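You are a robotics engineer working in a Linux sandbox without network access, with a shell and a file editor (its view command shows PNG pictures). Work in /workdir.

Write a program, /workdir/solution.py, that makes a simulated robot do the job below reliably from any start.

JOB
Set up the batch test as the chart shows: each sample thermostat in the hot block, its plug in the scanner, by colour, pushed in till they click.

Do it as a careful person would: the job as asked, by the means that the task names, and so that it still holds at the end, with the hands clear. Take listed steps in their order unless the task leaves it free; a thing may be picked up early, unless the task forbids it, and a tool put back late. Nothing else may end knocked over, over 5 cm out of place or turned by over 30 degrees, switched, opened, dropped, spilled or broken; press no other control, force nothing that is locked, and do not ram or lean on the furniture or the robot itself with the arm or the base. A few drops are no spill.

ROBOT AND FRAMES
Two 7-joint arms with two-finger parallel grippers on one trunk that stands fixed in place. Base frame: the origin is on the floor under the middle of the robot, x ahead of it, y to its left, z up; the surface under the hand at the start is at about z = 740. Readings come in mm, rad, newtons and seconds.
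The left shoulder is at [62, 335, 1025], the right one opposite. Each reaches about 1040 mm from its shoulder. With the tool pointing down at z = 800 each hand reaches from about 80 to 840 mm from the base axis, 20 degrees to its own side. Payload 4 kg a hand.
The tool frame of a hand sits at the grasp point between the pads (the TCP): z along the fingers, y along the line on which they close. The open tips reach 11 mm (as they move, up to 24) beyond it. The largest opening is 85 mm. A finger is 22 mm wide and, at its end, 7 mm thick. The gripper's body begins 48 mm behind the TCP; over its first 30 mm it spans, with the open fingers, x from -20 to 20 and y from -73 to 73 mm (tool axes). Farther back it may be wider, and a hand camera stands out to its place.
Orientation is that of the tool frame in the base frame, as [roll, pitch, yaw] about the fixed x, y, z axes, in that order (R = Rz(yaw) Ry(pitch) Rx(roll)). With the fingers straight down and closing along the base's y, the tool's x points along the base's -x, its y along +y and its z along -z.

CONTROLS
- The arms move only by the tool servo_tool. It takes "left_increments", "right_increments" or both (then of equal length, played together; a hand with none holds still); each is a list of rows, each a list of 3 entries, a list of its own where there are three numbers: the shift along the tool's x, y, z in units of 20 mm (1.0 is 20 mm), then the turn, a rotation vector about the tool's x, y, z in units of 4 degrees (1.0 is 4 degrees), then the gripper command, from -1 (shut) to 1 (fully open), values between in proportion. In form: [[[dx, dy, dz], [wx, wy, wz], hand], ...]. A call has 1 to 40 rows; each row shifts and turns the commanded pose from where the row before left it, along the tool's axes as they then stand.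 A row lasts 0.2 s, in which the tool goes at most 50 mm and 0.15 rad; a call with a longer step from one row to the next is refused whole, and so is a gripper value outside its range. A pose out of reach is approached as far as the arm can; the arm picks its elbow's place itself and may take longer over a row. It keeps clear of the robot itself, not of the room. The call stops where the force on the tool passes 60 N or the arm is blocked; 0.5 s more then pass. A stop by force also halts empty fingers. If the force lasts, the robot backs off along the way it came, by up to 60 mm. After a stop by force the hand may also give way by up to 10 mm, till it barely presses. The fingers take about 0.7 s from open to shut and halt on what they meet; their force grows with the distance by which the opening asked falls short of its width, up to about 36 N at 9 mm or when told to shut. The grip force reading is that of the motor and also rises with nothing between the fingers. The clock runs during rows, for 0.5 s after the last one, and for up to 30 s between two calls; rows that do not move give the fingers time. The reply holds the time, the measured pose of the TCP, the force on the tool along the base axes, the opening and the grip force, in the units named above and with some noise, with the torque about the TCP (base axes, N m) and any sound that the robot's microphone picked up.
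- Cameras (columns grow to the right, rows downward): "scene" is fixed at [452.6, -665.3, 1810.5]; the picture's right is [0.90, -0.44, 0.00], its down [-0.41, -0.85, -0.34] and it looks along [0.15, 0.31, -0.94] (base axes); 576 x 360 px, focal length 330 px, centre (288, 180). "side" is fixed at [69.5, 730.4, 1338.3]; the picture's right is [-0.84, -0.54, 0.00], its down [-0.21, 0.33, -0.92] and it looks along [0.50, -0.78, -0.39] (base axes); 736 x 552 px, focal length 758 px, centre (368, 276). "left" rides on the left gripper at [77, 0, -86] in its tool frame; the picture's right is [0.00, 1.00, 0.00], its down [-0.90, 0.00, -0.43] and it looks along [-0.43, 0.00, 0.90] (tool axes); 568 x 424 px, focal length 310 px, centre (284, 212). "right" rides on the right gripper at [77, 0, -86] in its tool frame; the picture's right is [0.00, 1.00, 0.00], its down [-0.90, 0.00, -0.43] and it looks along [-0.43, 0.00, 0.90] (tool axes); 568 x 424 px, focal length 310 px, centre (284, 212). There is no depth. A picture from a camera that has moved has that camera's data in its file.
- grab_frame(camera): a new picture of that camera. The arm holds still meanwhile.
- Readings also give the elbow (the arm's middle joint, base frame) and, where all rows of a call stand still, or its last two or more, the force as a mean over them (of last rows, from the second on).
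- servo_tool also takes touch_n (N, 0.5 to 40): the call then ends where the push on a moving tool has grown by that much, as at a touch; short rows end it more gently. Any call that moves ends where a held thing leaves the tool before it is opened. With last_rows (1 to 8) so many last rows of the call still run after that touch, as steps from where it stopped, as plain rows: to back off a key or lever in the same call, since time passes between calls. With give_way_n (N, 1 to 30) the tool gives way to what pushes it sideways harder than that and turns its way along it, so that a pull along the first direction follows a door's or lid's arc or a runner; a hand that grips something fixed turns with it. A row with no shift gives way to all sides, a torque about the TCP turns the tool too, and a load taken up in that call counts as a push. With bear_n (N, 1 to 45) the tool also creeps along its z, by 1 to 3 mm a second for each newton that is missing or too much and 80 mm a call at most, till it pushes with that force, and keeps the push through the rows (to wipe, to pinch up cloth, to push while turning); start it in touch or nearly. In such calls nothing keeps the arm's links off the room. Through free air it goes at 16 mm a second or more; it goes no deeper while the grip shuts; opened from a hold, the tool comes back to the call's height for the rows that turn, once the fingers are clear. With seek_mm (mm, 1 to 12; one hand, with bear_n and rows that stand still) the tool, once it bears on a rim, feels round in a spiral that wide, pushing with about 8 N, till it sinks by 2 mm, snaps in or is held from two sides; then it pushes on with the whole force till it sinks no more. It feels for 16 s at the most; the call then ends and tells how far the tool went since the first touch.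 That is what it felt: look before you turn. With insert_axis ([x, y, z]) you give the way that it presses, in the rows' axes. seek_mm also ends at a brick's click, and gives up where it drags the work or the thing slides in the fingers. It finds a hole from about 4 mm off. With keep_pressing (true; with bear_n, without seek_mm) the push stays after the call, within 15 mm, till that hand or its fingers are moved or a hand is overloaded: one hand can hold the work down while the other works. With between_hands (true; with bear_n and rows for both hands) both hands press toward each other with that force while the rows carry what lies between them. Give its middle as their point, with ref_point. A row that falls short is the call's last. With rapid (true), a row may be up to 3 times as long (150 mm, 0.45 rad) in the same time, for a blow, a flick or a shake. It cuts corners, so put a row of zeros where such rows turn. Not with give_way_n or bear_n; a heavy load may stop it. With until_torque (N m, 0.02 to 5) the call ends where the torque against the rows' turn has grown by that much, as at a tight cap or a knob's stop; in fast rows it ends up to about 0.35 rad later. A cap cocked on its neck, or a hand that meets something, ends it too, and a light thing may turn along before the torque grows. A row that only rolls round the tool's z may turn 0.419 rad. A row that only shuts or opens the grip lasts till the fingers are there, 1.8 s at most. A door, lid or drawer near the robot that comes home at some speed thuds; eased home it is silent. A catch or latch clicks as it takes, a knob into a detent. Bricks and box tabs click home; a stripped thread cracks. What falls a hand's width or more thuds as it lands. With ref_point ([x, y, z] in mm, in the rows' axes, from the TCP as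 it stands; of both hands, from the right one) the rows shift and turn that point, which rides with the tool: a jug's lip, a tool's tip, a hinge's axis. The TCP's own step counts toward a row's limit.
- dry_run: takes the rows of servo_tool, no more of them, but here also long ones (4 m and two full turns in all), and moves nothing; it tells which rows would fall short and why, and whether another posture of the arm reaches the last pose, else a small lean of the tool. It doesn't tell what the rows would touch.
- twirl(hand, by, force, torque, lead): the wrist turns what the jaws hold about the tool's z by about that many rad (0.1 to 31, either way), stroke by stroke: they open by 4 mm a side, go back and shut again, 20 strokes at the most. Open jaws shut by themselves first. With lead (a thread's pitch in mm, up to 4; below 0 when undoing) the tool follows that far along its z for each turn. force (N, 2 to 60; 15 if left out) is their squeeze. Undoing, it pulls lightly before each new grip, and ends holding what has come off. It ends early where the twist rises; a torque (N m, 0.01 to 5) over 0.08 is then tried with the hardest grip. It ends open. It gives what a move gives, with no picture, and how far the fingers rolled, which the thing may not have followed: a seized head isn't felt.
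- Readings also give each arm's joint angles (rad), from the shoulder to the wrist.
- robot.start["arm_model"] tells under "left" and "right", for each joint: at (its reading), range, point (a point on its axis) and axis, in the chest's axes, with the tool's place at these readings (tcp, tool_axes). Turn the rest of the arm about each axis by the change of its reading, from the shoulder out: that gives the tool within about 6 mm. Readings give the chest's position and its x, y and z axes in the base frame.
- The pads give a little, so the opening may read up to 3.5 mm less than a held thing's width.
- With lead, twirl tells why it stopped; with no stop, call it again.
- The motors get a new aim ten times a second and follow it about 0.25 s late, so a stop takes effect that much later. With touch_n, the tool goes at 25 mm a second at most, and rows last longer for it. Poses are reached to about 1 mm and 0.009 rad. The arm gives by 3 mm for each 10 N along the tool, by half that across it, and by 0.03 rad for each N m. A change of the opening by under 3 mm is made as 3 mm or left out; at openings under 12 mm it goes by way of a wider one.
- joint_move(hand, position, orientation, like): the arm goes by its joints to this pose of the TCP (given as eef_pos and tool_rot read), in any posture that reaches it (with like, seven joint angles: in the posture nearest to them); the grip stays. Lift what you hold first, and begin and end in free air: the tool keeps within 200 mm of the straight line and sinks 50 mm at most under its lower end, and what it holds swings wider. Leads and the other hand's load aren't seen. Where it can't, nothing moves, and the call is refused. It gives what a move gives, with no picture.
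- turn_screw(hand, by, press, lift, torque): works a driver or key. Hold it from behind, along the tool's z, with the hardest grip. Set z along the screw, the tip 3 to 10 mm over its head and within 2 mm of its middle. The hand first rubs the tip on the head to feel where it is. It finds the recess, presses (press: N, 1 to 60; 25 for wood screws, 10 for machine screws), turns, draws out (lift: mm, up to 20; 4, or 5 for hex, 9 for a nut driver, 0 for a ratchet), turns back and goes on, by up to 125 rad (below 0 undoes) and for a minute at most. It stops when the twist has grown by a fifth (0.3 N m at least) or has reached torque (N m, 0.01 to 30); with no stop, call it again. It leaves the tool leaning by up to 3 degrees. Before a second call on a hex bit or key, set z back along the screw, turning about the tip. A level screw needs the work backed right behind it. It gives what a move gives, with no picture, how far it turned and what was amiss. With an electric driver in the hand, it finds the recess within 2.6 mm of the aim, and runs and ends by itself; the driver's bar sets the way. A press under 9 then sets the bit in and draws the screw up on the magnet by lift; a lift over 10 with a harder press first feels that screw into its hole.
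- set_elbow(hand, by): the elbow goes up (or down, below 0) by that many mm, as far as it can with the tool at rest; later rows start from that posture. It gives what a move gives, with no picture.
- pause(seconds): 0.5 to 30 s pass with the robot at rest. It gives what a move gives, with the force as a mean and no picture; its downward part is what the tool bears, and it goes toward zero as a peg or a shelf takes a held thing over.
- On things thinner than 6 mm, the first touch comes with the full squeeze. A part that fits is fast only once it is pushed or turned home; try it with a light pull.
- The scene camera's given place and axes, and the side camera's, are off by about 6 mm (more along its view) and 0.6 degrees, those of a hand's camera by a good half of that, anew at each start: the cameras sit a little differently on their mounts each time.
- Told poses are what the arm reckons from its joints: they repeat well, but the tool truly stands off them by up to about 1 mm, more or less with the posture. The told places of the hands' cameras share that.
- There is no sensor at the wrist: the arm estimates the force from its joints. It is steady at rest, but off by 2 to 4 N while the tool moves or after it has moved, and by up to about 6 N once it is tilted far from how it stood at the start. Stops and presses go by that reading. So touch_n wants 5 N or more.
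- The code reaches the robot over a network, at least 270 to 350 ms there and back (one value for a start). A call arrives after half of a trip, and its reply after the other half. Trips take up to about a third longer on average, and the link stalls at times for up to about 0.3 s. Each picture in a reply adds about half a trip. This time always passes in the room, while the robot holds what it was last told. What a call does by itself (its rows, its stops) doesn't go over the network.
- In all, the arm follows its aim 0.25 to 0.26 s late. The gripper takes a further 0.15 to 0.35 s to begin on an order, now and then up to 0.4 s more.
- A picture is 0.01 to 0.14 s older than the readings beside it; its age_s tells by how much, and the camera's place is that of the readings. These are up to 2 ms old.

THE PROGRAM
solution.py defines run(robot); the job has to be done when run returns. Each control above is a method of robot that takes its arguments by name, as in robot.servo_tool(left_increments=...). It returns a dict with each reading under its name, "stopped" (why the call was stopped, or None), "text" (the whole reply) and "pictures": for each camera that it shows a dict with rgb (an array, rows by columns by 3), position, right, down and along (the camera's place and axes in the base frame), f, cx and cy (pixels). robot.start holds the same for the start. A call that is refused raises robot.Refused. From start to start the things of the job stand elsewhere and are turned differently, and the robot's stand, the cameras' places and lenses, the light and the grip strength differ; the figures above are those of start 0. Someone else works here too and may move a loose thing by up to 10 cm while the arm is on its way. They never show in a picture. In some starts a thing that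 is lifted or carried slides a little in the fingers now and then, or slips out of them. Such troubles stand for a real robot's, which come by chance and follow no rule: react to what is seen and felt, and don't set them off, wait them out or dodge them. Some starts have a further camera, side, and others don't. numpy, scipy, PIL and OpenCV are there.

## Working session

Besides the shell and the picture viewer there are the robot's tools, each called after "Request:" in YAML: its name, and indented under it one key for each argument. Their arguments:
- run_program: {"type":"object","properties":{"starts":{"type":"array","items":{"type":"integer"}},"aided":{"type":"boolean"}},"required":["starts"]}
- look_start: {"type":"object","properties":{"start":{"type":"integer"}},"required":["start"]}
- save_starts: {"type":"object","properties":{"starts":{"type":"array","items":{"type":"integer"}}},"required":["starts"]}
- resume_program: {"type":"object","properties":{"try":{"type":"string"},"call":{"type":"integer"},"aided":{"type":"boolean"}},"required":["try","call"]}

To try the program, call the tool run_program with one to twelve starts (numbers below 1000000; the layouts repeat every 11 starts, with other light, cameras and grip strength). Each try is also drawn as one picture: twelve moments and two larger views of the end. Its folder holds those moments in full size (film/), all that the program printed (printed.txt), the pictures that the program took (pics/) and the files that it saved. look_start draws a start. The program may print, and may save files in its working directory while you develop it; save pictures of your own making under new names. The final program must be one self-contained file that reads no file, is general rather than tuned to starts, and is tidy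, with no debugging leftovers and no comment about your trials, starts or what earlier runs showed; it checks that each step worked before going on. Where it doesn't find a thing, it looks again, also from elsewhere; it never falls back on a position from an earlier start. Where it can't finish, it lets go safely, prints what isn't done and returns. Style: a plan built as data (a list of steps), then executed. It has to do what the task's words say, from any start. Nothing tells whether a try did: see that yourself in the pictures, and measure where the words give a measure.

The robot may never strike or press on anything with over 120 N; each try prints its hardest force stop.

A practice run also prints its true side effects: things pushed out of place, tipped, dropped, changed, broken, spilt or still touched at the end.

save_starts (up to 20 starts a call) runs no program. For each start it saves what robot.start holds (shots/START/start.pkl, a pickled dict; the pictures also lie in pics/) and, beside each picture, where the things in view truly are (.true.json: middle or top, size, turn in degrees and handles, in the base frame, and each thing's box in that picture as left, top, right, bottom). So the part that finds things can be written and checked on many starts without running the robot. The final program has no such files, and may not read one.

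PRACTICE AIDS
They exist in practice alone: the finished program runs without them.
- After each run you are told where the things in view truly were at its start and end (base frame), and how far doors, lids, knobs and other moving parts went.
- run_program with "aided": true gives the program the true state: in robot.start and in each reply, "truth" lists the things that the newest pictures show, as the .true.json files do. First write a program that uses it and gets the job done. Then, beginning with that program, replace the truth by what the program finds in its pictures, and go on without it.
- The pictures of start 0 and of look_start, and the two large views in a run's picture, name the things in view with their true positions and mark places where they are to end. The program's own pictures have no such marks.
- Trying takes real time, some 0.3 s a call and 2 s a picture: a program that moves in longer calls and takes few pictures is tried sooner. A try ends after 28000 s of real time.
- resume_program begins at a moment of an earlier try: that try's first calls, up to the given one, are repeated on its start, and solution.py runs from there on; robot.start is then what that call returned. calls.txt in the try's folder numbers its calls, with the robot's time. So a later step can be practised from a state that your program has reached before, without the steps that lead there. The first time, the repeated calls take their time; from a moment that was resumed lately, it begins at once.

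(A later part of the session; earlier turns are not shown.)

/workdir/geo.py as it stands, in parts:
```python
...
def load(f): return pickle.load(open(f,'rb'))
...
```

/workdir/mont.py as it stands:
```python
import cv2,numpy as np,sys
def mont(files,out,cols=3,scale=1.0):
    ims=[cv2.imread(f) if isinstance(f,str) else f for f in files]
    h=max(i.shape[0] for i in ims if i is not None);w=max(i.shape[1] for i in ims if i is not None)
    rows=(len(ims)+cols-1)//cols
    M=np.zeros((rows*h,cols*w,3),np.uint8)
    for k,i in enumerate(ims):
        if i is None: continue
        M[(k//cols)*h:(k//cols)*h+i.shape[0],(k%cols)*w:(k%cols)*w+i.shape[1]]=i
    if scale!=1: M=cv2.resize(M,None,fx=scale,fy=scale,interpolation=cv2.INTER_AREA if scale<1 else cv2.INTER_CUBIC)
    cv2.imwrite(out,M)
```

Request:
run_program:
  starts: [0]

```text
start 0: the program ran to its end; ended at 101 s after 77 calls; force stops 0; side effects: none; picture: runs/004_start0/film.png
truly, at the start (base frame, mm): red test lead middle [530.0, 28.0, 741.0]; red sample thermostat middle [646.0, 3.0, 745.0], turned -113.0 degrees; red test plug middle [627.0, -37.0, 745.0], turned -113.0 degrees; orange test lead middle [685.0, -290.0, 742.0]; orange sample thermostat middle [691.0, -64.0, 745.0], turned -2.0 degrees; orange test plug middle [679.0, -515.0, 745.0], turned 178.0 degrees; yellow test lead middle [705.0, -2.0, 742.0]; yellow sample thermostat middle [819.0, 13.0, 745.0], turned -93.0 degrees; yellow test plug middle [815.0, -31.0, 745.0], turned -93.0 degrees; green test lead middle [596.0, -808.0, 742.0]; green sample thermostat middle [674.0, -718.0, 745.0], turned -51.0 degrees; green test plug middle [699.0, -754.0, 745.0], turned -52.0 degrees; blue test lead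 middle [584.0, -337.0, 742.0]; blue sample thermostat middle [569.0, -112.0, 745.0], turned 4.0 degrees; blue test plug middle [599.0, -562.0, 745.0], turned -176.0 degrees; white test lead middle [564.0, -648.0, 742.0]
truly, at the end (base frame, mm): red test lead middle [530.0, 28.0, 741.0]; red sample thermostat middle [646.0, 3.0, 745.0], turned -113.0 degrees; red test plug middle [627.0, -37.0, 745.0], turned -113.0 degrees; orange test lead middle [685.0, -290.0, 742.0]; orange sample thermostat middle [691.0, -64.0, 745.0], turned -2.0 degrees; orange test plug middle [679.0, -515.0, 745.0], turned 178.0 degrees; yellow test lead middle [705.0, -2.0, 742.0]; yellow sample thermostat middle [819.0, 13.0, 745.0], turned -93.0 degrees; yellow test plug middle [815.0, -31.0, 745.0], turned -93.0 degrees; green test lead middle [596.0, -808.0, 742.0]; green sample thermostat middle [674.0, -718.0, 745.0], turned -51.0 degrees; green test plug middle [699.0, -754.0, 745.0], turned -52.0 degrees; blue test lead middle [624.0, -382.0, 756.0]; blue sample thermostat middle [720.0, -258.0, 785.0], turned -90.0 degrees; blue test plug middle [712.0, -532.0, 785.0], turned -90.0 degrees; white test lead middle [564.0, -648.0, 742.0]
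.5, 1.2], 'opening': 12.8, 'grasp_force': 35.5, 'joint angles': [-0.785, 1.161, -1.037, 1.236, 1.052, 1.004, 2.875]}
4 {'stopped': None, 'time': 81.7, 'eef_pos': [698.7, -532.7, 806.8], 'wrist_force': [1.6, 1.6, 0.1], 'opening': 12.8, 'grasp_force': 35.3, 'joint angles': [-0.782, 1.164, -1.038, 1.223, 1.051, 1.007, 2.88]}
5 {'stopped': None, 'time': 83.0, 'eef_pos': [701.1, -532.7, 806.8], 'wrist_force': [1.0, -0.2, 0.8], 'opening': 12.8, 'grasp_force': 36.1, 'joint angles': [-0.777, 1.168, -1.037, 1.215, 1.049, 1.011, 2.883]}
6 {'stopped': None, 'time': 84.4, 'eef_pos': [703.1, -532.8, 806.8], 'wrist_force': [0.2, 0.9, 0.5], 'opening': 12.8, 'grasp_force': 36.0, 'joint angles': [-0.773, 1.169, -1.037, 1.204, 1.047, 1.014, 2.887]}
7 {'stopped': None, 'time': 85.8, 'eef_pos': [704.6, -532.4, 806.6], 'wrist_force': [-0.9, 0.5, 1.4], 'opening': 12.8, 'grasp_force': 35.7, 'joint angles': [-0.77, 1.173, -1.037, 1.197, 1.045, 1.018, 2.892]}
8 {'stopped': None, 'time': 87.6, 'eef_pos': [705.1, -532.5, 806.6], 'wrist_force': [-3.0, 1.6, 2.4], 'opening': 12.8, 'grasp_force': 35.4, 'joint angles': [-0.766, 1.175, -1.037, 1.19, 1.044, 1.023, 2.897]}
9 {'stopped': None, 'time': 89.0, 'eef_pos': [705.9, -532.6, 806.7], 'wrist_force': [-4.8, 2.6, 3.2], 'opening': 12.8, 'grasp_force': 35.6, 'joint angles': [-0.763, 1.176, -1.037, 1.183, 1.042, 1.026, 2.899]}
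10 {'stopped': None, 'time': 90.4, 'eef_pos': [707.1, -532.6, 806.5], 'wrist_force': [-9.3, 2.2, 4.5], 'opening': 12.8, 'grasp_force': 35.2, 'joint angles': [-0.757, 1.178, -1.037, 1.173, 1.038, 1.035, 2.904]}
11 {'stopped': None, 'time': 91.8, 'eef_pos': [707.3, -532.6, 806.8], 'wrist_force': [-10.8, 1.9, 4.6], 'opening': 12.8, 'grasp_force': 35.9, 'joint angles': [-0.756, 1.18, -1.037, 1.166, 1.037, 1.04, 2.908]}
12 {'stopped': None, 'time': 93.2, 'eef_pos': [707.7, -532.6, 806.8], 'wrist_force': [-14.3, 2.0, 5.7], 'opening': 12.8, 'grasp_force': 36.0, 'joint angles': [-0.75, 1.182, -1.035, 1.157, 1.033, 1.047, 2.909]}
13 {'stopped': None, 'time': 94.6, 'eef_pos': [707.8, -532.6, 806.9], 'wrist_force': [-19.0, 3.3, 7.1], 'opening': 12.8, 'grasp_force': 36.3, 'joint angles': [-0.747, 1.183, -1.035, 1.148, 1.03, 1.054, 2.915]}
{'stopped': None, 'time': 97.3, 'eef_pos': [708.0, -532.5, 805.8], 'wrist_force': [-0.3, -0.3, 0.9], 'opening': 32.0, 'grasp_force': 0.0, 'joint angles': [-0.749, 1.183, -1.033, 1.152, 1.03, 1.051, 2.913]}
move right [ 675.1 -532.7  896.5] -> [681.6, -533.2, 897.4] None [0.6, 0.6, 0.3] [] 99.1
```

```bash
cd /workdir; cut -c1-260 runs/004_start0/printed.txt | head -62; python3 -c "
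from mont import *
from geo import *
import glob
D='runs/004_start0/'
ims=[load(f)['rgb'][...,::-1] for f in sorted(glob.glob(D+'s*.pkl'))]
print(len(ims))
h=[i[130:380,160:420] for i in ims if i.shape[0]==424]
mont(h,'v/a.png',5,1.4)
mont([i for i in ims if i.shape[0]!=424],'v/b.png',2)
"
```

```text
move left [ 500  350 1000] -> [499.9, 350.2, 1000.4] None [1.2, 0.4, 1.4] [] 2.1
like [ 0.24  0.78  0.    1.52 -0.35  0.83 -1.5 ]
{'stopped': None, 'time': 5.7, 'eef_pos': [570.3, -125.5, 867.5], 'wrist_force': [0.3, -0.9, 0.6], 'opening': 85.2, 'grasp_force': 0.1, 'joint angles': [0.225, 0.705, -0.017, 1.47, -0.304, 0.944, -1.559]}
move right [ 570.  -126.3  817.3] -> [569.0, -127.0, 816.9] None [-0.9, -0.4, 0.2] [] 7.3
move right [ 570.  -126.3  782.3] -> [570.5, -126.0, 782.9] None [1.4, -1.3, -0.5] [] 8.9
move right [ 570.  -126.3  767.3] -> [570.2, -126.8, 767.2] None [1.6, 0.4, 1.4] [] 10.3
{'stopped': None, 'time': 10.3, 'eef_pos': [570.2, -126.8, 767.2], 'wrist_force': [1.6, 0.4, 1.4], 'opening': 34.9, 'grasp_force': 0.1, 'joint angles': [0.211, 0.864, -0.038, 1.541, -0.347, 0.726, -1.482]}
{'stopped': None, 'time': 12.3, 'eef_pos': [570.2, -126.9, 767.5], 'wrist_force': [1.4, 0.4, 1.6], 'opening': 18.0, 'grasp_force': 36.0, 'joint angles': [0.211, 0.862, -0.038, 1.541, -0.347, 0.726, -1.482]}
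loc [-13.49140082   0.2349249   26.8719377 ]
move right [ 570.  -126.3  827.3] -> [569.9, -125.9, 826.8] None [0.9, -0.9, -1.4] [] 13.9
{'stopped': None, 'time': 13.9, 'eef_pos': [569.9, -125.9, 826.8], 'wrist_force': [0.9, -0.9, -1.4], 'opening': 18.0, 'grasp_force': 35.9, 'joint angles': [0.232, 0.761, -0.01, 1.511, -0.326, 0.85, -1.522]}
move right [ 654.3 -258.8  827.5] -> [654.4, -258.2, 826.9] None [0.9, 2.3, 0.9] [] 17.6
{'stopped': None, 'time': 17.6, 'eef_pos': [654.4, -258.2, 826.9], 'wrist_force': [0.9, 2.3, 0.9], 'opening': 18.0, 'grasp_force': 34.9, 'joint angles': [0.466, 0.792, 0.564, 1.571, -0.609, 0.675, -2.793]}
move right [ 688.3 -258.8  807.5] -> [688.5, -258.8, 806.8] None [0.2, 0.1, 1.6] [] 19.1
move right [ 688.3 -258.8  807.5] -> [688.4, -259.0, 807.3] None [-0.1, 0.5, 1.5] [] 20.1
pin [ 704.31333826 -258.8349249   807.46446715]
0 {'stopped': None, 'time': 22.0, 'eef_pos': [689.5, -259.6, 807.3], 'wrist_force': [1.0, 1.3, 0.9], 'opening': 18.0, 'grasp_force': 35.7, 'joint angles': [0.428, 0.885, 0.555, 1.443, -0.628, 0.714, -2.812]}
1 {'stopped': None, 'time': 23.4, 'eef_pos': [691.6, -259.5, 807.1], 'wrist_force': [0.7, 0.2, 1.2], 'opening': 18.0, 'grasp_force': 35.9, 'joint angles': [0.426, 0.89, 0.557, 1.433, -0.628, 0.719, -2.813]}
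2 {'stopped': None, 'time': 24.8, 'eef_pos': [693.5, -259.7, 807.6], 'wrist_force': [-0.6, -0.8, 0.6], 'opening': 18.0, 'grasp_force': 36.0, 'joint angles': [0.424, 0.892, 0.557, 1.426, -0.627, 0.724, -2.815]}
3 {'stopped': None, 'time': 26.6, 'eef_pos': [694.7, -258.9, 807.3], 'wrist_force': [-2.5, 0.0, 0.1], 'opening': 18.0, 'grasp_force': 35.8, 'joint angles': [0.424, 0.897, 0.559, 1.417, -0.627, 0.733, -2.819]}
4 {'stopped': None, 'time': 27.9, 'eef_pos': [695.8, -258.8, 807.5], 'wrist_force': [-4.3, -0.1, 1.4], 'opening': 18.0, 'grasp_force': 36.5, 'joint angles': [0.424, 0.899, 0.559, 1.41, -0.625, 0.737, -2.82]}
5 {'stopped': None, 'time': 29.3, 'eef_pos': [698.1, -258.8, 807.3], 'wrist_force': [-4.8, -0.2, 1.4], 'opening': 18.0, 'grasp_force': 35.9, 'joint angles': [0.421, 0.902, 0.56, 1.401, -0.625, 0.742, -2.822]}
6 {'stopped': None, 'time': 30.7, 'eef_pos': [698.6, -258.8, 807.4], 'wrist_force': [-6.7, -0.7, 2.5], 'opening': 18.0, 'grasp_force': 36.2, 'joint angles': [0.421, 0.906, 0.562, 1.395, -0.623, 0.749, -2.826]}
7 {'stopped': None, 'time': 32.1, 'eef_pos': [699.5, -258.8, 807.7], 'wrist_force': [-10.4, -0.8, 3.1], 'opening': 18.0, 'grasp_force': 35.9, 'joint angles': [0.422, 0.909, 0.565, 1.386, -0.62, 0.756, -2.831]}
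8 {'stopped': None, 'time': 33.9, 'eef_pos': [700.1, -258.8, 807.6], 'wrist_force': [-11.9, -0.4, 4.1], 'opening': 18.0, 'grasp_force': 35.9, 'joint angles': [0.421, 0.913, 0.565, 1.381, -0.62, 0.763, -2.833]}
9 {'stopped': None, 'time': 35.3, 'eef_pos': [701.2, -258.9, 807.6], 'wrist_force': [-13.7, -0.5, 4.4], 'opening': 18.0, 'grasp_force': 35.8, 'joint angles': [0.421, 0.915, 0.567, 1.372, -0.618, 0.768, -2.836]}
10 {'stopped': None, 'time': 36.7, 'eef_pos': [703.6, -258.7, 807.8], 'wrist_force': [-11.8, -0.5, 3.7], 'opening': 18.0, 'grasp_force': 35.0, 'joint angles': [0.419, 0.92, 0.567, 1.363, -0.618, 0.773, -2.838], 'heard': 'snap'}
11 {'stopped': None, 'time': 38.1, 'eef_pos': [705.1, -258.7, 807.7], 'wrist_force': [-13.1, -0.2, 4.3], 'opening': 18.0, 'grasp_force': 36.2, 'joint angles': [0.417, 0.922, 0.567, 1.358, -0.618, 0.775, -2.84]}
12 {'stopped': None, 'time': 39.5, 'eef_pos': [705.2, -258.7, 807.7], 'wrist_force': [-17.6, -0.5, 5.8], 'opening': 18.0, 'grasp_force': 36.1, 'joint angles': [0.417, 0.925, 0.569, 1.351, -0.616, 0.784, -2.841]}
13 {'stopped': None, 'time': 40.9, 'eef_pos': [705.4, -258.7, 807.7], 'wrist_force': [-21.5, -1.0, 7.5], 'opening': 18.0, 'grasp_force': 35.7, 'joint angles': [0.415, 0.929, 0.571, 1.34, -0.613, 0.794, -2.845]}
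{'stopped': None, 'time': 44.0, 'eef_pos': [705.4, -258.6, 807.7], 'wrist_force': [-0.6, -0.3, 0.4], 'opening': 32.0, 'grasp_force': 0.0, 'joint angles': [0.415, 0.927, 0.571, 1.344, -0.614, 0.792, -2.843]}
move right [ 674.3 -258.8  897.5] -> [682.7, -259.6, 897.6] None [-0.5, 0.4, 0.4] [] 45.9
like [-0.62  0.91 -0.67  1.44  0.92  1.07  1.29]
{'stopped': None, 'time': 59.5, 'eef_pos': [597.9, -549.8, 867.5], 'wrist_force': [1.7, 0.9, 0.7], 'opening': 32.0, 'grasp_force': 0.0, 'joint angles': [-0.607, 0.852, -0.667, 1.372, 0.834, 1.14, 1.375]}
move right [ 598.1 -549.7  817.3] -> [598.4, -549.9, 817.3] None [0.7, 0.4, 0.6] [] 61.2
move right [ 598.1 -549.7  782.3] -> [598.0, -549.4, 782.9] None [1.6, 0.0, 1.0] [] 62.6
move right [ 598.1 -549.7  767.3] -> [598.1, -549.8, 766.5] None [0.7, 1.4, 2.1] [] 64.1
{'stopped': None, 'time': 64.1, 'eef_pos': [598.1, -549.8, 766.5], 'wrist_force': [0.7, 1.4, 2.1], 'opening': 34.9, 'grasp_force': 0.0, 'joint angles': [-0.578, 0.993, -0.592, 1.443, 0.955, 0.962, 1.251]}
{'stopped': None, 'time': 66.1, 'eef_pos': [598.0, -549.9, 767.0], 'wrist_force': [0.5, 1.4, 2.2], 'opening': 12.8, 'grasp_force': 35.7, 'joint angles': [-0.578, 0.991, -0.592, 1.445, 0.955, 0.962, 1.251]}
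loc [-12.97033557   0.07867775  25.69801832]
move right [ 598.1 -549.7  827.3] -> [598.0, -549.1, 827.0] None [0.5, 0.3, -0.1] [] 67.9
{'stopped': None, 'time': 67.9, 'eef_pos': [598.0, -549.1, 827.0], 'wrist_force': [0.5, 0.3, -0.1], 'opening': 12.8, 'grasp_force': 35.8, 'joint angles': [-0.593, 0.902, -0.634, 1.412, 0.878, 1.063, 1.321]}
move right [ 655.1 -532.7  826.5] -> [655.1, -533.2, 826.9] None [0.0, 0.5, 0.9] [] 71.3
{'stopped': None, 'time': 71.3, 'eef_pos': [655.1, -533.2, 826.9], 'wrist_force': [0.0, 0.5, 0.9], 'opening': 13.3, 'grasp_force': 35.4, 'joint angles': [-0.871, 1.073, -1.047, 1.393, 1.033, 0.963, 2.827]}
move right [ 689.1 -532.7  806.5] -> [689.4, -532.4, 806.4] None [1.3, -1.0, 1.6] [] 72.9
move right [ 689.1 -532.7  806.5] -> [689.0, -532.7, 806.2] None [0.2, -1.2, 0.7] [] 73.8
pin [ 705.12048133 -532.67867775  806.46540972]
0 {'stopped': None, 'time': 75.7, 'eef_pos': [691.1, -532.7, 806.5], 'wrist_force': [-0.5, -1.8, 0.6], 'opening': 13.3, 'grasp_force': 36.6, 'joint angles': [-0.798, 1.154, -1.038, 1.258, 1.056, 0.995, 2.866]}
1 {'stopped': None, 'time': 77.1, 'eef_pos': [693.0, -532.5, 806.3], 'wrist_force': [-0.9, 1.8, 1.4], 'opening': 13.3, 'grasp_force': 36.2, 'joint angles': [-0.794, 1.157, -1.038, 1.25, 1.054, 0.997, 2.868]}
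2 {'stopped': None, 'time': 78.5, 'eef_pos': [695.3, -532.9, 806.5], 'wrist_force': [0.3, 0.6, 0.4], 'opening': 13.3, 'grasp_force': 35.3, 'joint angles': [-0.789, 1.159, -1.038, 1.241, 1.052, 1.002, 2.873]}
3 {'stopped': None, 'time': 80.3, 'eef_pos': [696.4, -532.3, 806.4], 'wrist_force': [0.4, 0.5, 1.2], 'opening': 12.8, 'grasp_force': 35.5, 'joint angles': [-0.785, 1.161, -1.037, 1.236, 1.052, 1.004, 2.875]}
4 {'stopped': None, 'time': 81.7, 'eef_pos': [698.7, -532.7, 806.8], 'wrist_force': [1.6, 1.6, 0.1], 'opening': 12.8, 'grasp_force': 35.3, 'joint angles': [-0.782, 1.164, -1.038, 1.223, 1.051, 1.007, 2.88]}
5 {'stopped': None, 'time': 83.0, 'eef_pos': [701.1, -532.7, 806.8], 'wrist_force': [1.0, -0.2, 0.8], 'opening': 12.8, 'grasp_force': 36.1, 'joint angles': [-0.777, 1.168, -1.037, 1.215, 1.049, 1.011, 2.883]}
6 {'stopped': None, 'time': 84.4, 'eef_pos': [703.1, -532.8, 806.8], 'wrist_force': [0.2, 0.9, 0.5], 'opening': 12.8, 'grasp_force': 36.0, 'joint angles': [-0.773, 1.169, -1.037, 1.204, 1.047, 1.014, 2.887]}
7 {'stopped': None, 'time': 85.8, 'eef_pos': [704.6, -532.4, 806.6], 'wrist_force': [-0.9, 0.5, 1.4], 'opening': 12.8, 'grasp_force': 35.7, 'joint angles': [-0.77, 1.173, -1.037, 1.197, 1.045, 1.018, 2.892]}
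8 {'stopped': None, 'time': 87.6, 'eef_pos': [705.1, -532.5, 806.6], 'wrist_force': [-3.0, 1.6, 2.4], 'opening': 12.8, 'grasp_force': 35.4, 'joint angles': [-0.766, 1.175, -1.037, 1.19, 1.044, 1.023, 2.897]}
9 {'stopped': None, 'time': 89.0, 'eef_pos': [705.9, -532.6, 806.7], 'wrist_force': [-4.8, 2.6, 3.2], 'opening': 12.8, 'grasp_force': 35.6, 'joint angles': [-0.763, 1.176, -1.037, 1.183, 1.042, 1.026, 2.899]}
10 {'stopped': None, 'time': 90.4, 'eef_pos': [707.1, -532.6, 806.5], 'wrist_force': [-9.3, 2.2, 4.5], 'opening': 12.8, 'grasp_force': 35.2, 'joint angles': [-0.757, 1.178, -1.037, 1.173, 1.038, 1.035, 2.904]}
11 {'stopped': None, 'time': 91.8, 'eef_pos': [707.3, -532.6, 806.8], 'wrist_force': [-10.8, 1.9, 4.6], 'opening': 12.8, 'grasp_force': 35.9, 'joint angles': [-0.756, 1.18, -1.037, 1.166, 1.037, 1.04, 2.908]}
12 {'stopped': None, 'time': 93.2, 'eef_pos': [707.7, -532.6, 806.8], 'wrist_force': [-14.3, 2.0, 5.7], 'opening': 12.8, 'grasp_force': 36.0, 'joint angles': [-0.75, 1.182, -1.035, 1.157, 1.033, 1.047, 2.909]}
13 {'stopped': None, 'time': 94.6, 'eef_pos': [707.8, -532.6, 806.9], 'wrist_force': [-19.0, 3.3, 7.1], 'opening': 12.8, 'grasp_force': 36.3, 'joint angles': [-0.747, 1.183, -1.035, 1.148, 1.03, 1.054, 2.915]}
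{'stopped': None, 'time': 97.3, 'eef_pos': [708.0, -532.5, 805.8], 'wrist_force': [-0.3, -0.3, 0.9], 'opening': 32.0, 'grasp_force': 0.0, 'joint angles': [-0.749, 1.183, -1.033, 1.152, 1.03, 1.051, 2.913]}
26
```

View /workdir/v/a.png

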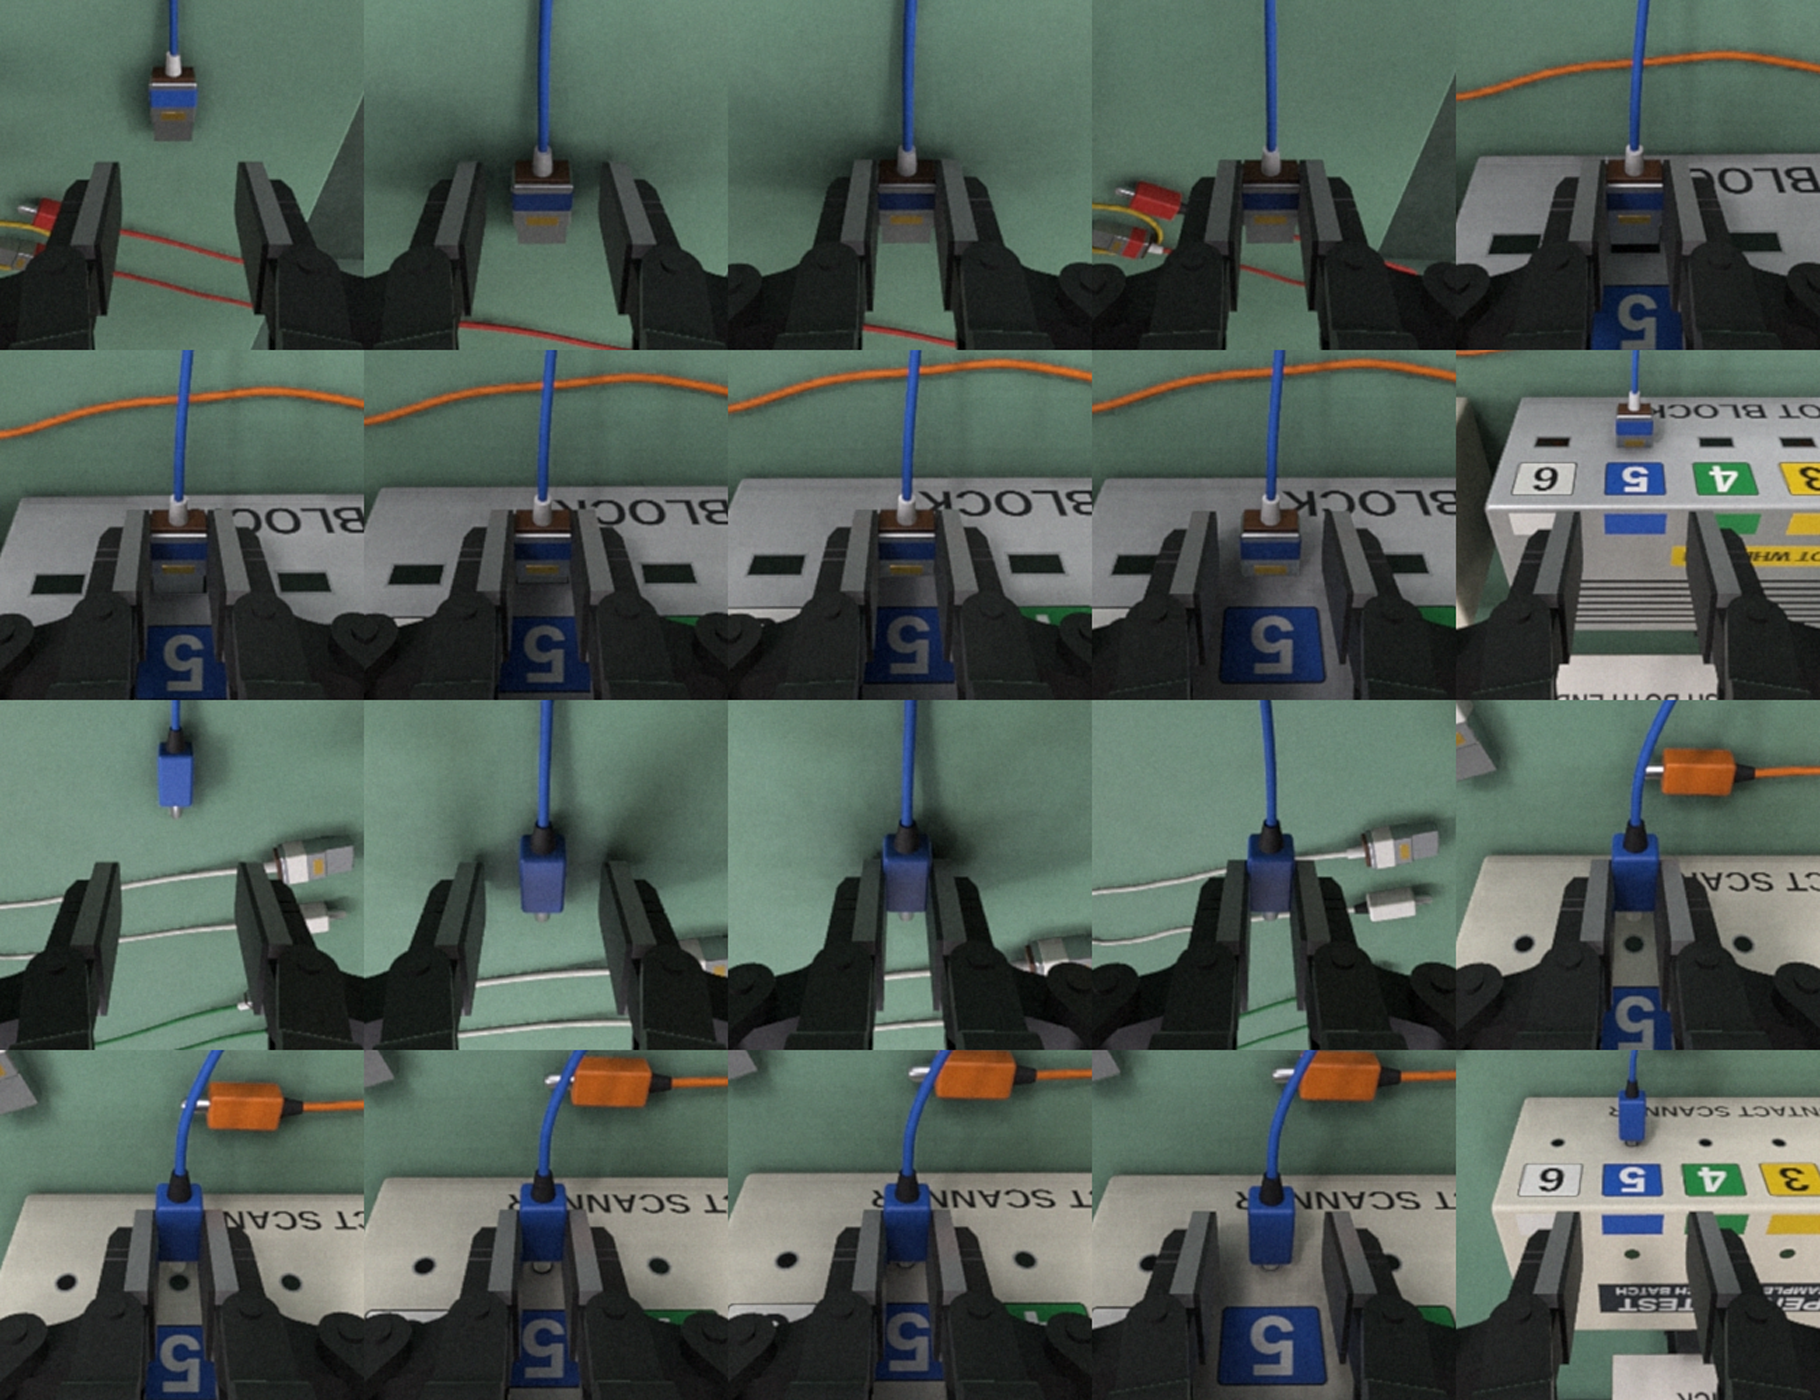

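View /workdir/v/b.png

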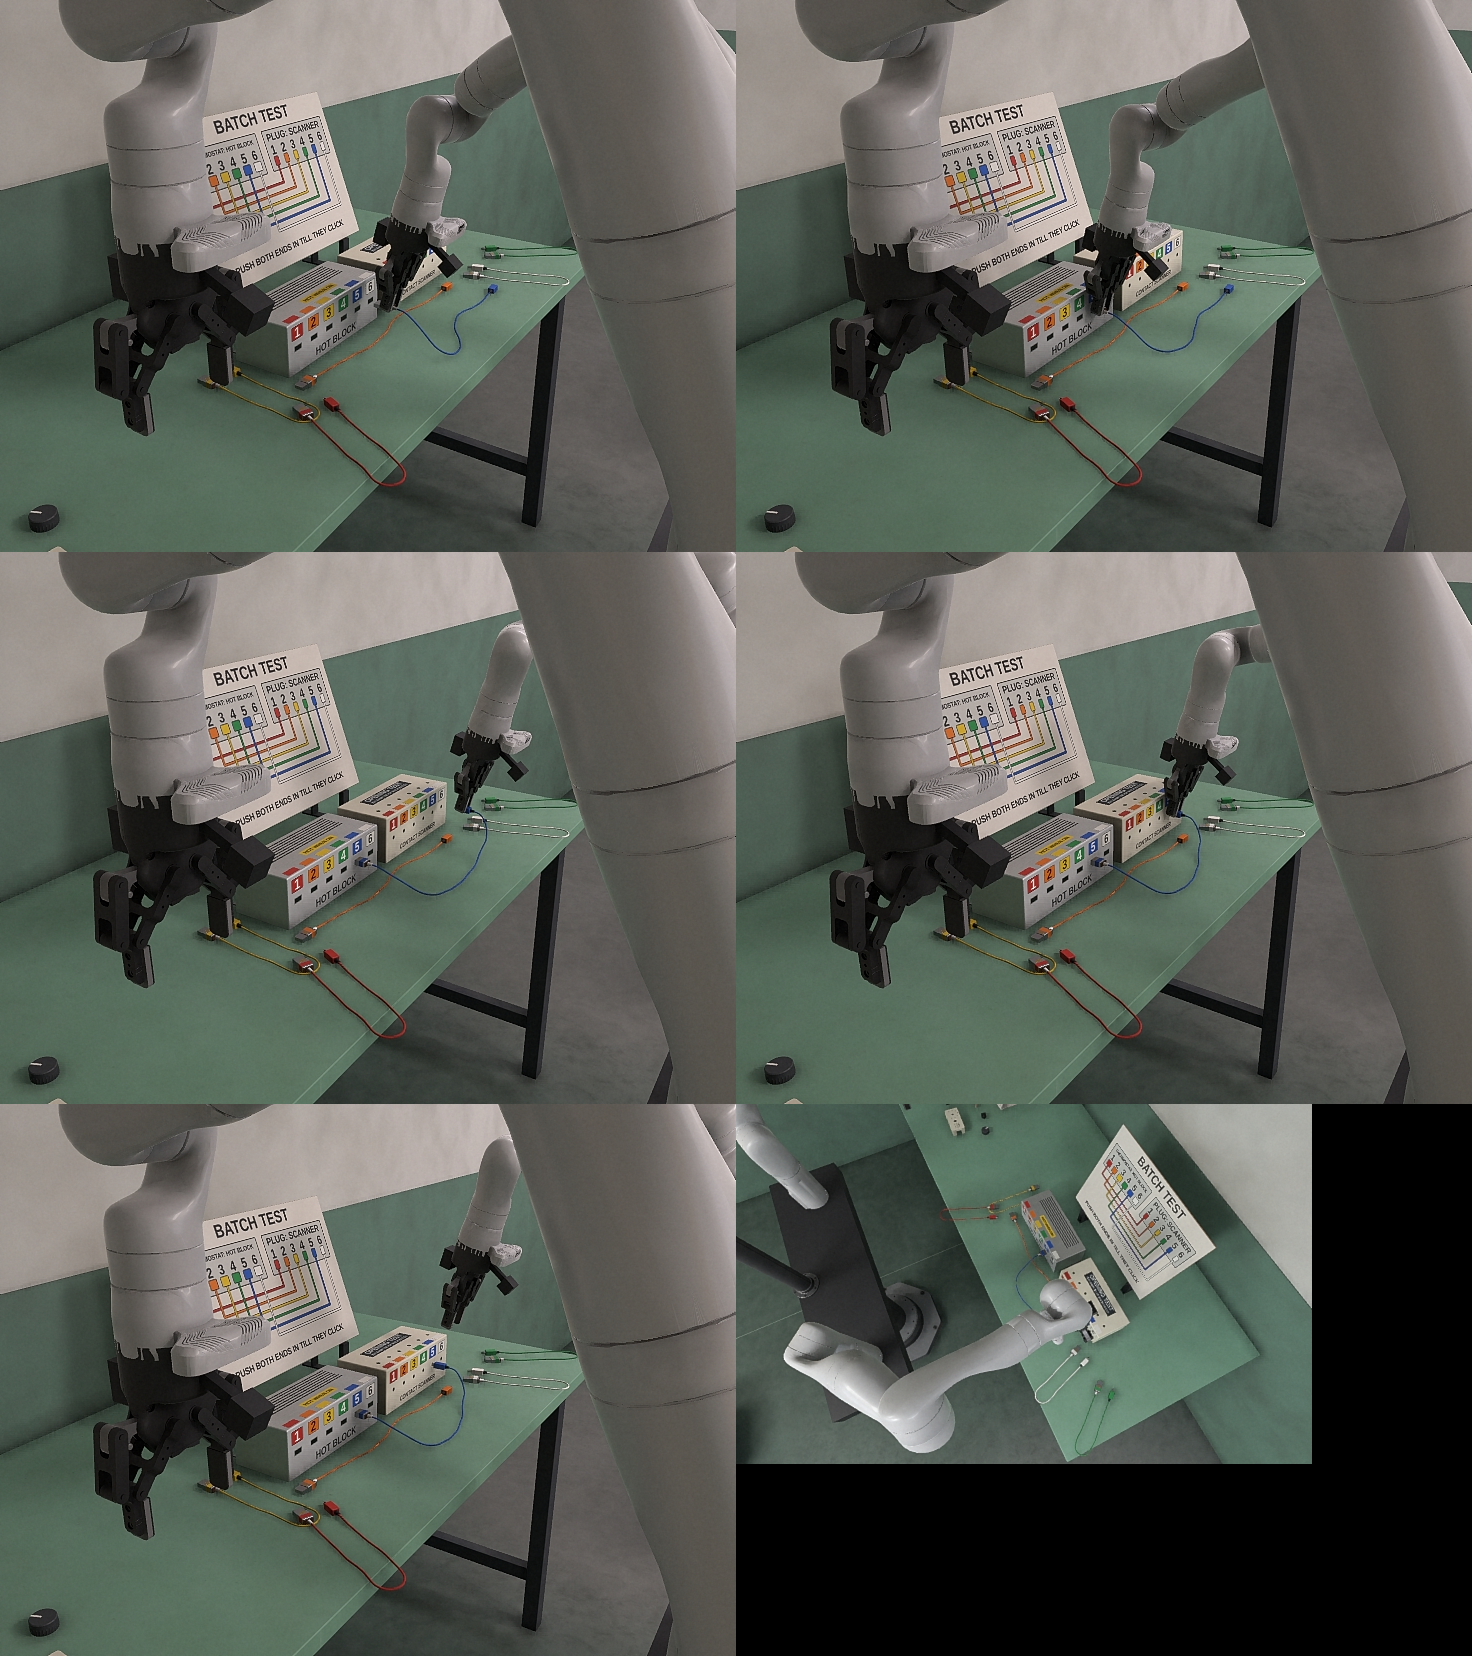

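Request:
save_starts:
  starts: [11,12,13,14,15,16,17,18,19,20,21,22,23,24,25,26,27,28,29,30]

```text
shots/11: start.pkl, pics/000_scene.true.json, pics/000_right.true.json, pics/000_left.true.json, pics/000_side.true.json
shots/12: start.pkl, pics/000_scene.true.json, pics/000_right.true.json, pics/000_left.true.json, pics/000_side.true.json
shots/13: start.pkl, pics/000_scene.true.json, pics/000_right.true.json, pics/000_left.true.json, pics/000_side.true.json
shots/14: start.pkl, pics/000_scene.true.json, pics/000_right.true.json, pics/000_left.true.json, pics/000_side.true.json
shots/15: start.pkl, pics/000_scene.true.json, pics/000_right.true.json, pics/000_left.true.json, pics/000_side.true.json
shots/16: start.pkl, pics/000_scene.true.json, pics/000_right.true.json, pics/000_left.true.json, pics/000_side.true.json
shots/17: start.pkl, pics/000_scene.true.json, pics/000_right.true.json, pics/000_left.true.json, pics/000_side.true.json
shots/18: start.pkl, pics/000_scene.true.json, pics/000_right.true.json, pics/000_left.true.json, pics/000_side.true.json
shots/19: start.pkl, pics/000_scene.true.json, pics/000_right.true.json, pics/000_left.true.json, pics/000_side.true.json
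shots/20: start.pkl, pics/000_scene.true.json, pics/000_right.true.json, pics/000_left.true.json, pics/000_side.true.json
shots/21: start.pkl, pics/000_scene.true.json, pics/000_right.true.json, pics/000_left.true.json, pics/000_side.true.json
shots/22: start.pkl, pics/000_scene.true.json, pics/000_right.true.json, pics/000_left.true.json, pics/000_side.true.json
shots/23: start.pkl, pics/000_scene.true.json, pics/000_right.true.json, pics/000_left.true.json, pics/000_side.true.json
shots/24: start.pkl, pics/000_scene.true.json, pics/000_right.true.json, pics/000_left.true.json, pics/000_side.true.json
shots/25: start.pkl, pics/000_scene.true.json, pics/000_right.true.json, pics/000_left.true.json, pics/000_side.true.json
shots/26: start.pkl, pics/000_scene.true.json, pics/000_right.true.json, pics/000_left.true.json, pics/000_side.true.json
shots/27: start.pkl, pics/000_scene.true.json, pics/000_right.true.json, pics/000_left.true.json, pics/000_side.true.json
shots/28: start.pkl, pics/000_scene.true.json, pics/000_right.true.json, pics/000_left.true.json, pics/000_side.true.json
shots/29: start.pkl, pics/000_scene.true.json, pics/000_right.true.json, pics/000_left.true.json, pics/000_side.true.json
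shots/30: start.pkl, pics/000_scene.true.json, pics/000_right.true.json, pics/000_left.true.json, pics/000_side.true.json
```

```bash
cd /workdir; python3 -c "
import pickle,json,numpy as np
from geo import *
np.set_printoptions(precision=2,suppress=True,linewidth=170)
for i in [0,11,22,1,12,23,8,19,30]:
    d=pickle.load(open(f'shots/{i}/start.pkl','rb'))
    t=json.load(open(f'shots/{i}/pics/000_scene.true.json'))
    print(i,list(d['pictures']),d['left_eef_pos'],d['right_eef_pos'],d['pictures']['scene']['position'],[x['centre'] for x in t['things'][1:3]],len(t['things']))
# colour statistics of plugs vs. table
S={}
for i in range(31):
    d=pickle.load(open(f'shots/{i}/start.pkl','rb'))
    for c in ('left','right'):
        p=d['pictures'][c];t=json.load(open(f'shots/{i}/pics/000_{c}.true.json'))
        for x in t['things']:
            if 'plug' in x['name'] and 'box' in x:
                b=x['box']
                if b[0]<15 or b[2]>550 or b[1]<15 or b[3]>260: continue
                im=p['rgb'].astype(float)
                tab=np.median(im[b[1]-14:b[3]+14,b[0]-14:b[2]+14].reshape(-1,3),0)
                px=im[b[1]:b[3],b[0]:b[2]].reshape(-1,3)/tab
                q=px/px.sum(1,keepdims=True)-1/3; m=np.linalg.norm(q,axis=1)*(px.max(1)>.6); k=m>=np.percentile(m,80)
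                S.setdefault(x['name'],[]).append(np.r_[tab,np.median(px[k],0),np.median(q[k],0)])
for k,v in S.items():
    v=np.array(v);print(k,len(v));print(' mean',v.mean(0));print(' min ',v.min(0));print(' max ',v.max(0))
"
```

```text
0 ['scene', 'right', 'left', 'side'] [453.7, 74.9, 1074.5] [521.7, -482.3, 1028.8] [ 452.6 -665.3 1810.5] [[646.0, 3.0, 745.0], [627.0, -37.0, 745.0]] 16
11 ['scene', 'right', 'left', 'side'] [484.6, 544.1, 1058.2] [451.2, -303.5, 1040.0] [ 355.8 -156.4 2058.8] [[646.0, 3.0, 745.0], [627.0, -37.0, 745.0]] 16
22 ['scene', 'right', 'left', 'side'] [540.7, 55.1, 1080.0] [464.0, -438.6, 1104.3] [ 423.6 -340.3 1862.4] [[646.0, 3.0, 745.0], [627.0, -36.0, 745.0]] 16
1 ['scene', 'right', 'left', 'side'] [415.4, 197.2, 1093.2] [436.6, -143.9, 1123.8] [ 401.1   92.2 1851.6] [[633.0, 240.0, 745.0], [629.0, 197.0, 745.0]] 16
12 ['scene', 'right', 'left', 'side'] [469.5, 273.4, 1073.6] [441.4, -127.6, 1101.1] [ 467.5 -395.  1829.7] [[633.0, 240.0, 745.0], [629.0, 197.0, 745.0]] 16
23 ['scene', 'right', 'left', 'side'] [425.7, 176.3, 1088.2] [432.6, -154.6, 1073.2] [ 457.9  203.7 1832.5] [[633.0, 240.0, 745.0], [629.0, 197.0, 745.0]] 16
8 ['scene', 'right', 'left', 'side'] [375.7, -18.2, 1111.0] [463.1, -553.2, 1057.2] [ 593.8   23.7 1866.1] [[842.0, -258.0, 745.0], [825.0, -298.0, 745.0]] 16
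19 ['scene', 'right', 'left', 'side'] [373.6, -42.6, 1055.5] [409.0, -595.1, 1097.1] [ 380.1  -86.8 1894. ] [[842.0, -258.0, 745.0], [825.0, -298.0, 745.0]] 16
30 ['scene', 'right', 'left', 'side'] [519.7, 450.0, 1031.6] [376.5, -501.3, 1124.9] [ 572.1   90.7 2009.9] [[842.0, -258.0, 745.0], [825.0, -298.0, 745.0]] 16
red test plug 10
 mean [113.9  136.75 112.3    1.58   0.41   0.43   0.32  -0.17  -0.16]
 min  [ 89.   104.    82.     1.5    0.36   0.37   0.3   -0.17  -0.17]
 max  [131.   152.   127.     1.62   0.45   0.49   0.34  -0.16  -0.14]
orange test plug 14
 mean [113.   135.57 112.75   1.91   0.84   0.38   0.28  -0.07  -0.21]
 min  [ 95.   113.    96.     1.73   0.78   0.32   0.24  -0.07  -0.24]
 max  [138.   174.   149.     2.24   1.     0.46   0.3   -0.05  -0.19]
blue test plug 24
 mean [112.25 140.54 120.21   0.49   0.66   1.4   -0.14  -0.08   0.22]
 min  [ 81.   106.    93.     0.39   0.6    1.33  -0.17  -0.08   0.19]
 max  [142.   173.   149.     0.59   0.75   1.57  -0.12  -0.07   0.24]
green test plug 4
 mean [119.   150.25 123.     0.52   0.98   0.65  -0.09   0.12  -0.03]
 min  [102.   131.   108.     0.47   0.96   0.61  -0.1    0.1   -0.04]
 max  [137.   179.   152.     0.57   0.99   0.67  -0.07   0.14  -0.03]
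yellow test plug 2
 mean [103.5  127.5  101.     2.05   1.36   0.39   0.2    0.02  -0.23]
 min  [ 97.   120.    94.     2.04   1.36   0.37   0.2    0.02  -0.24]
 max  [110.   135.   108.     2.05   1.37   0.41   0.21   0.03  -0.22]
```

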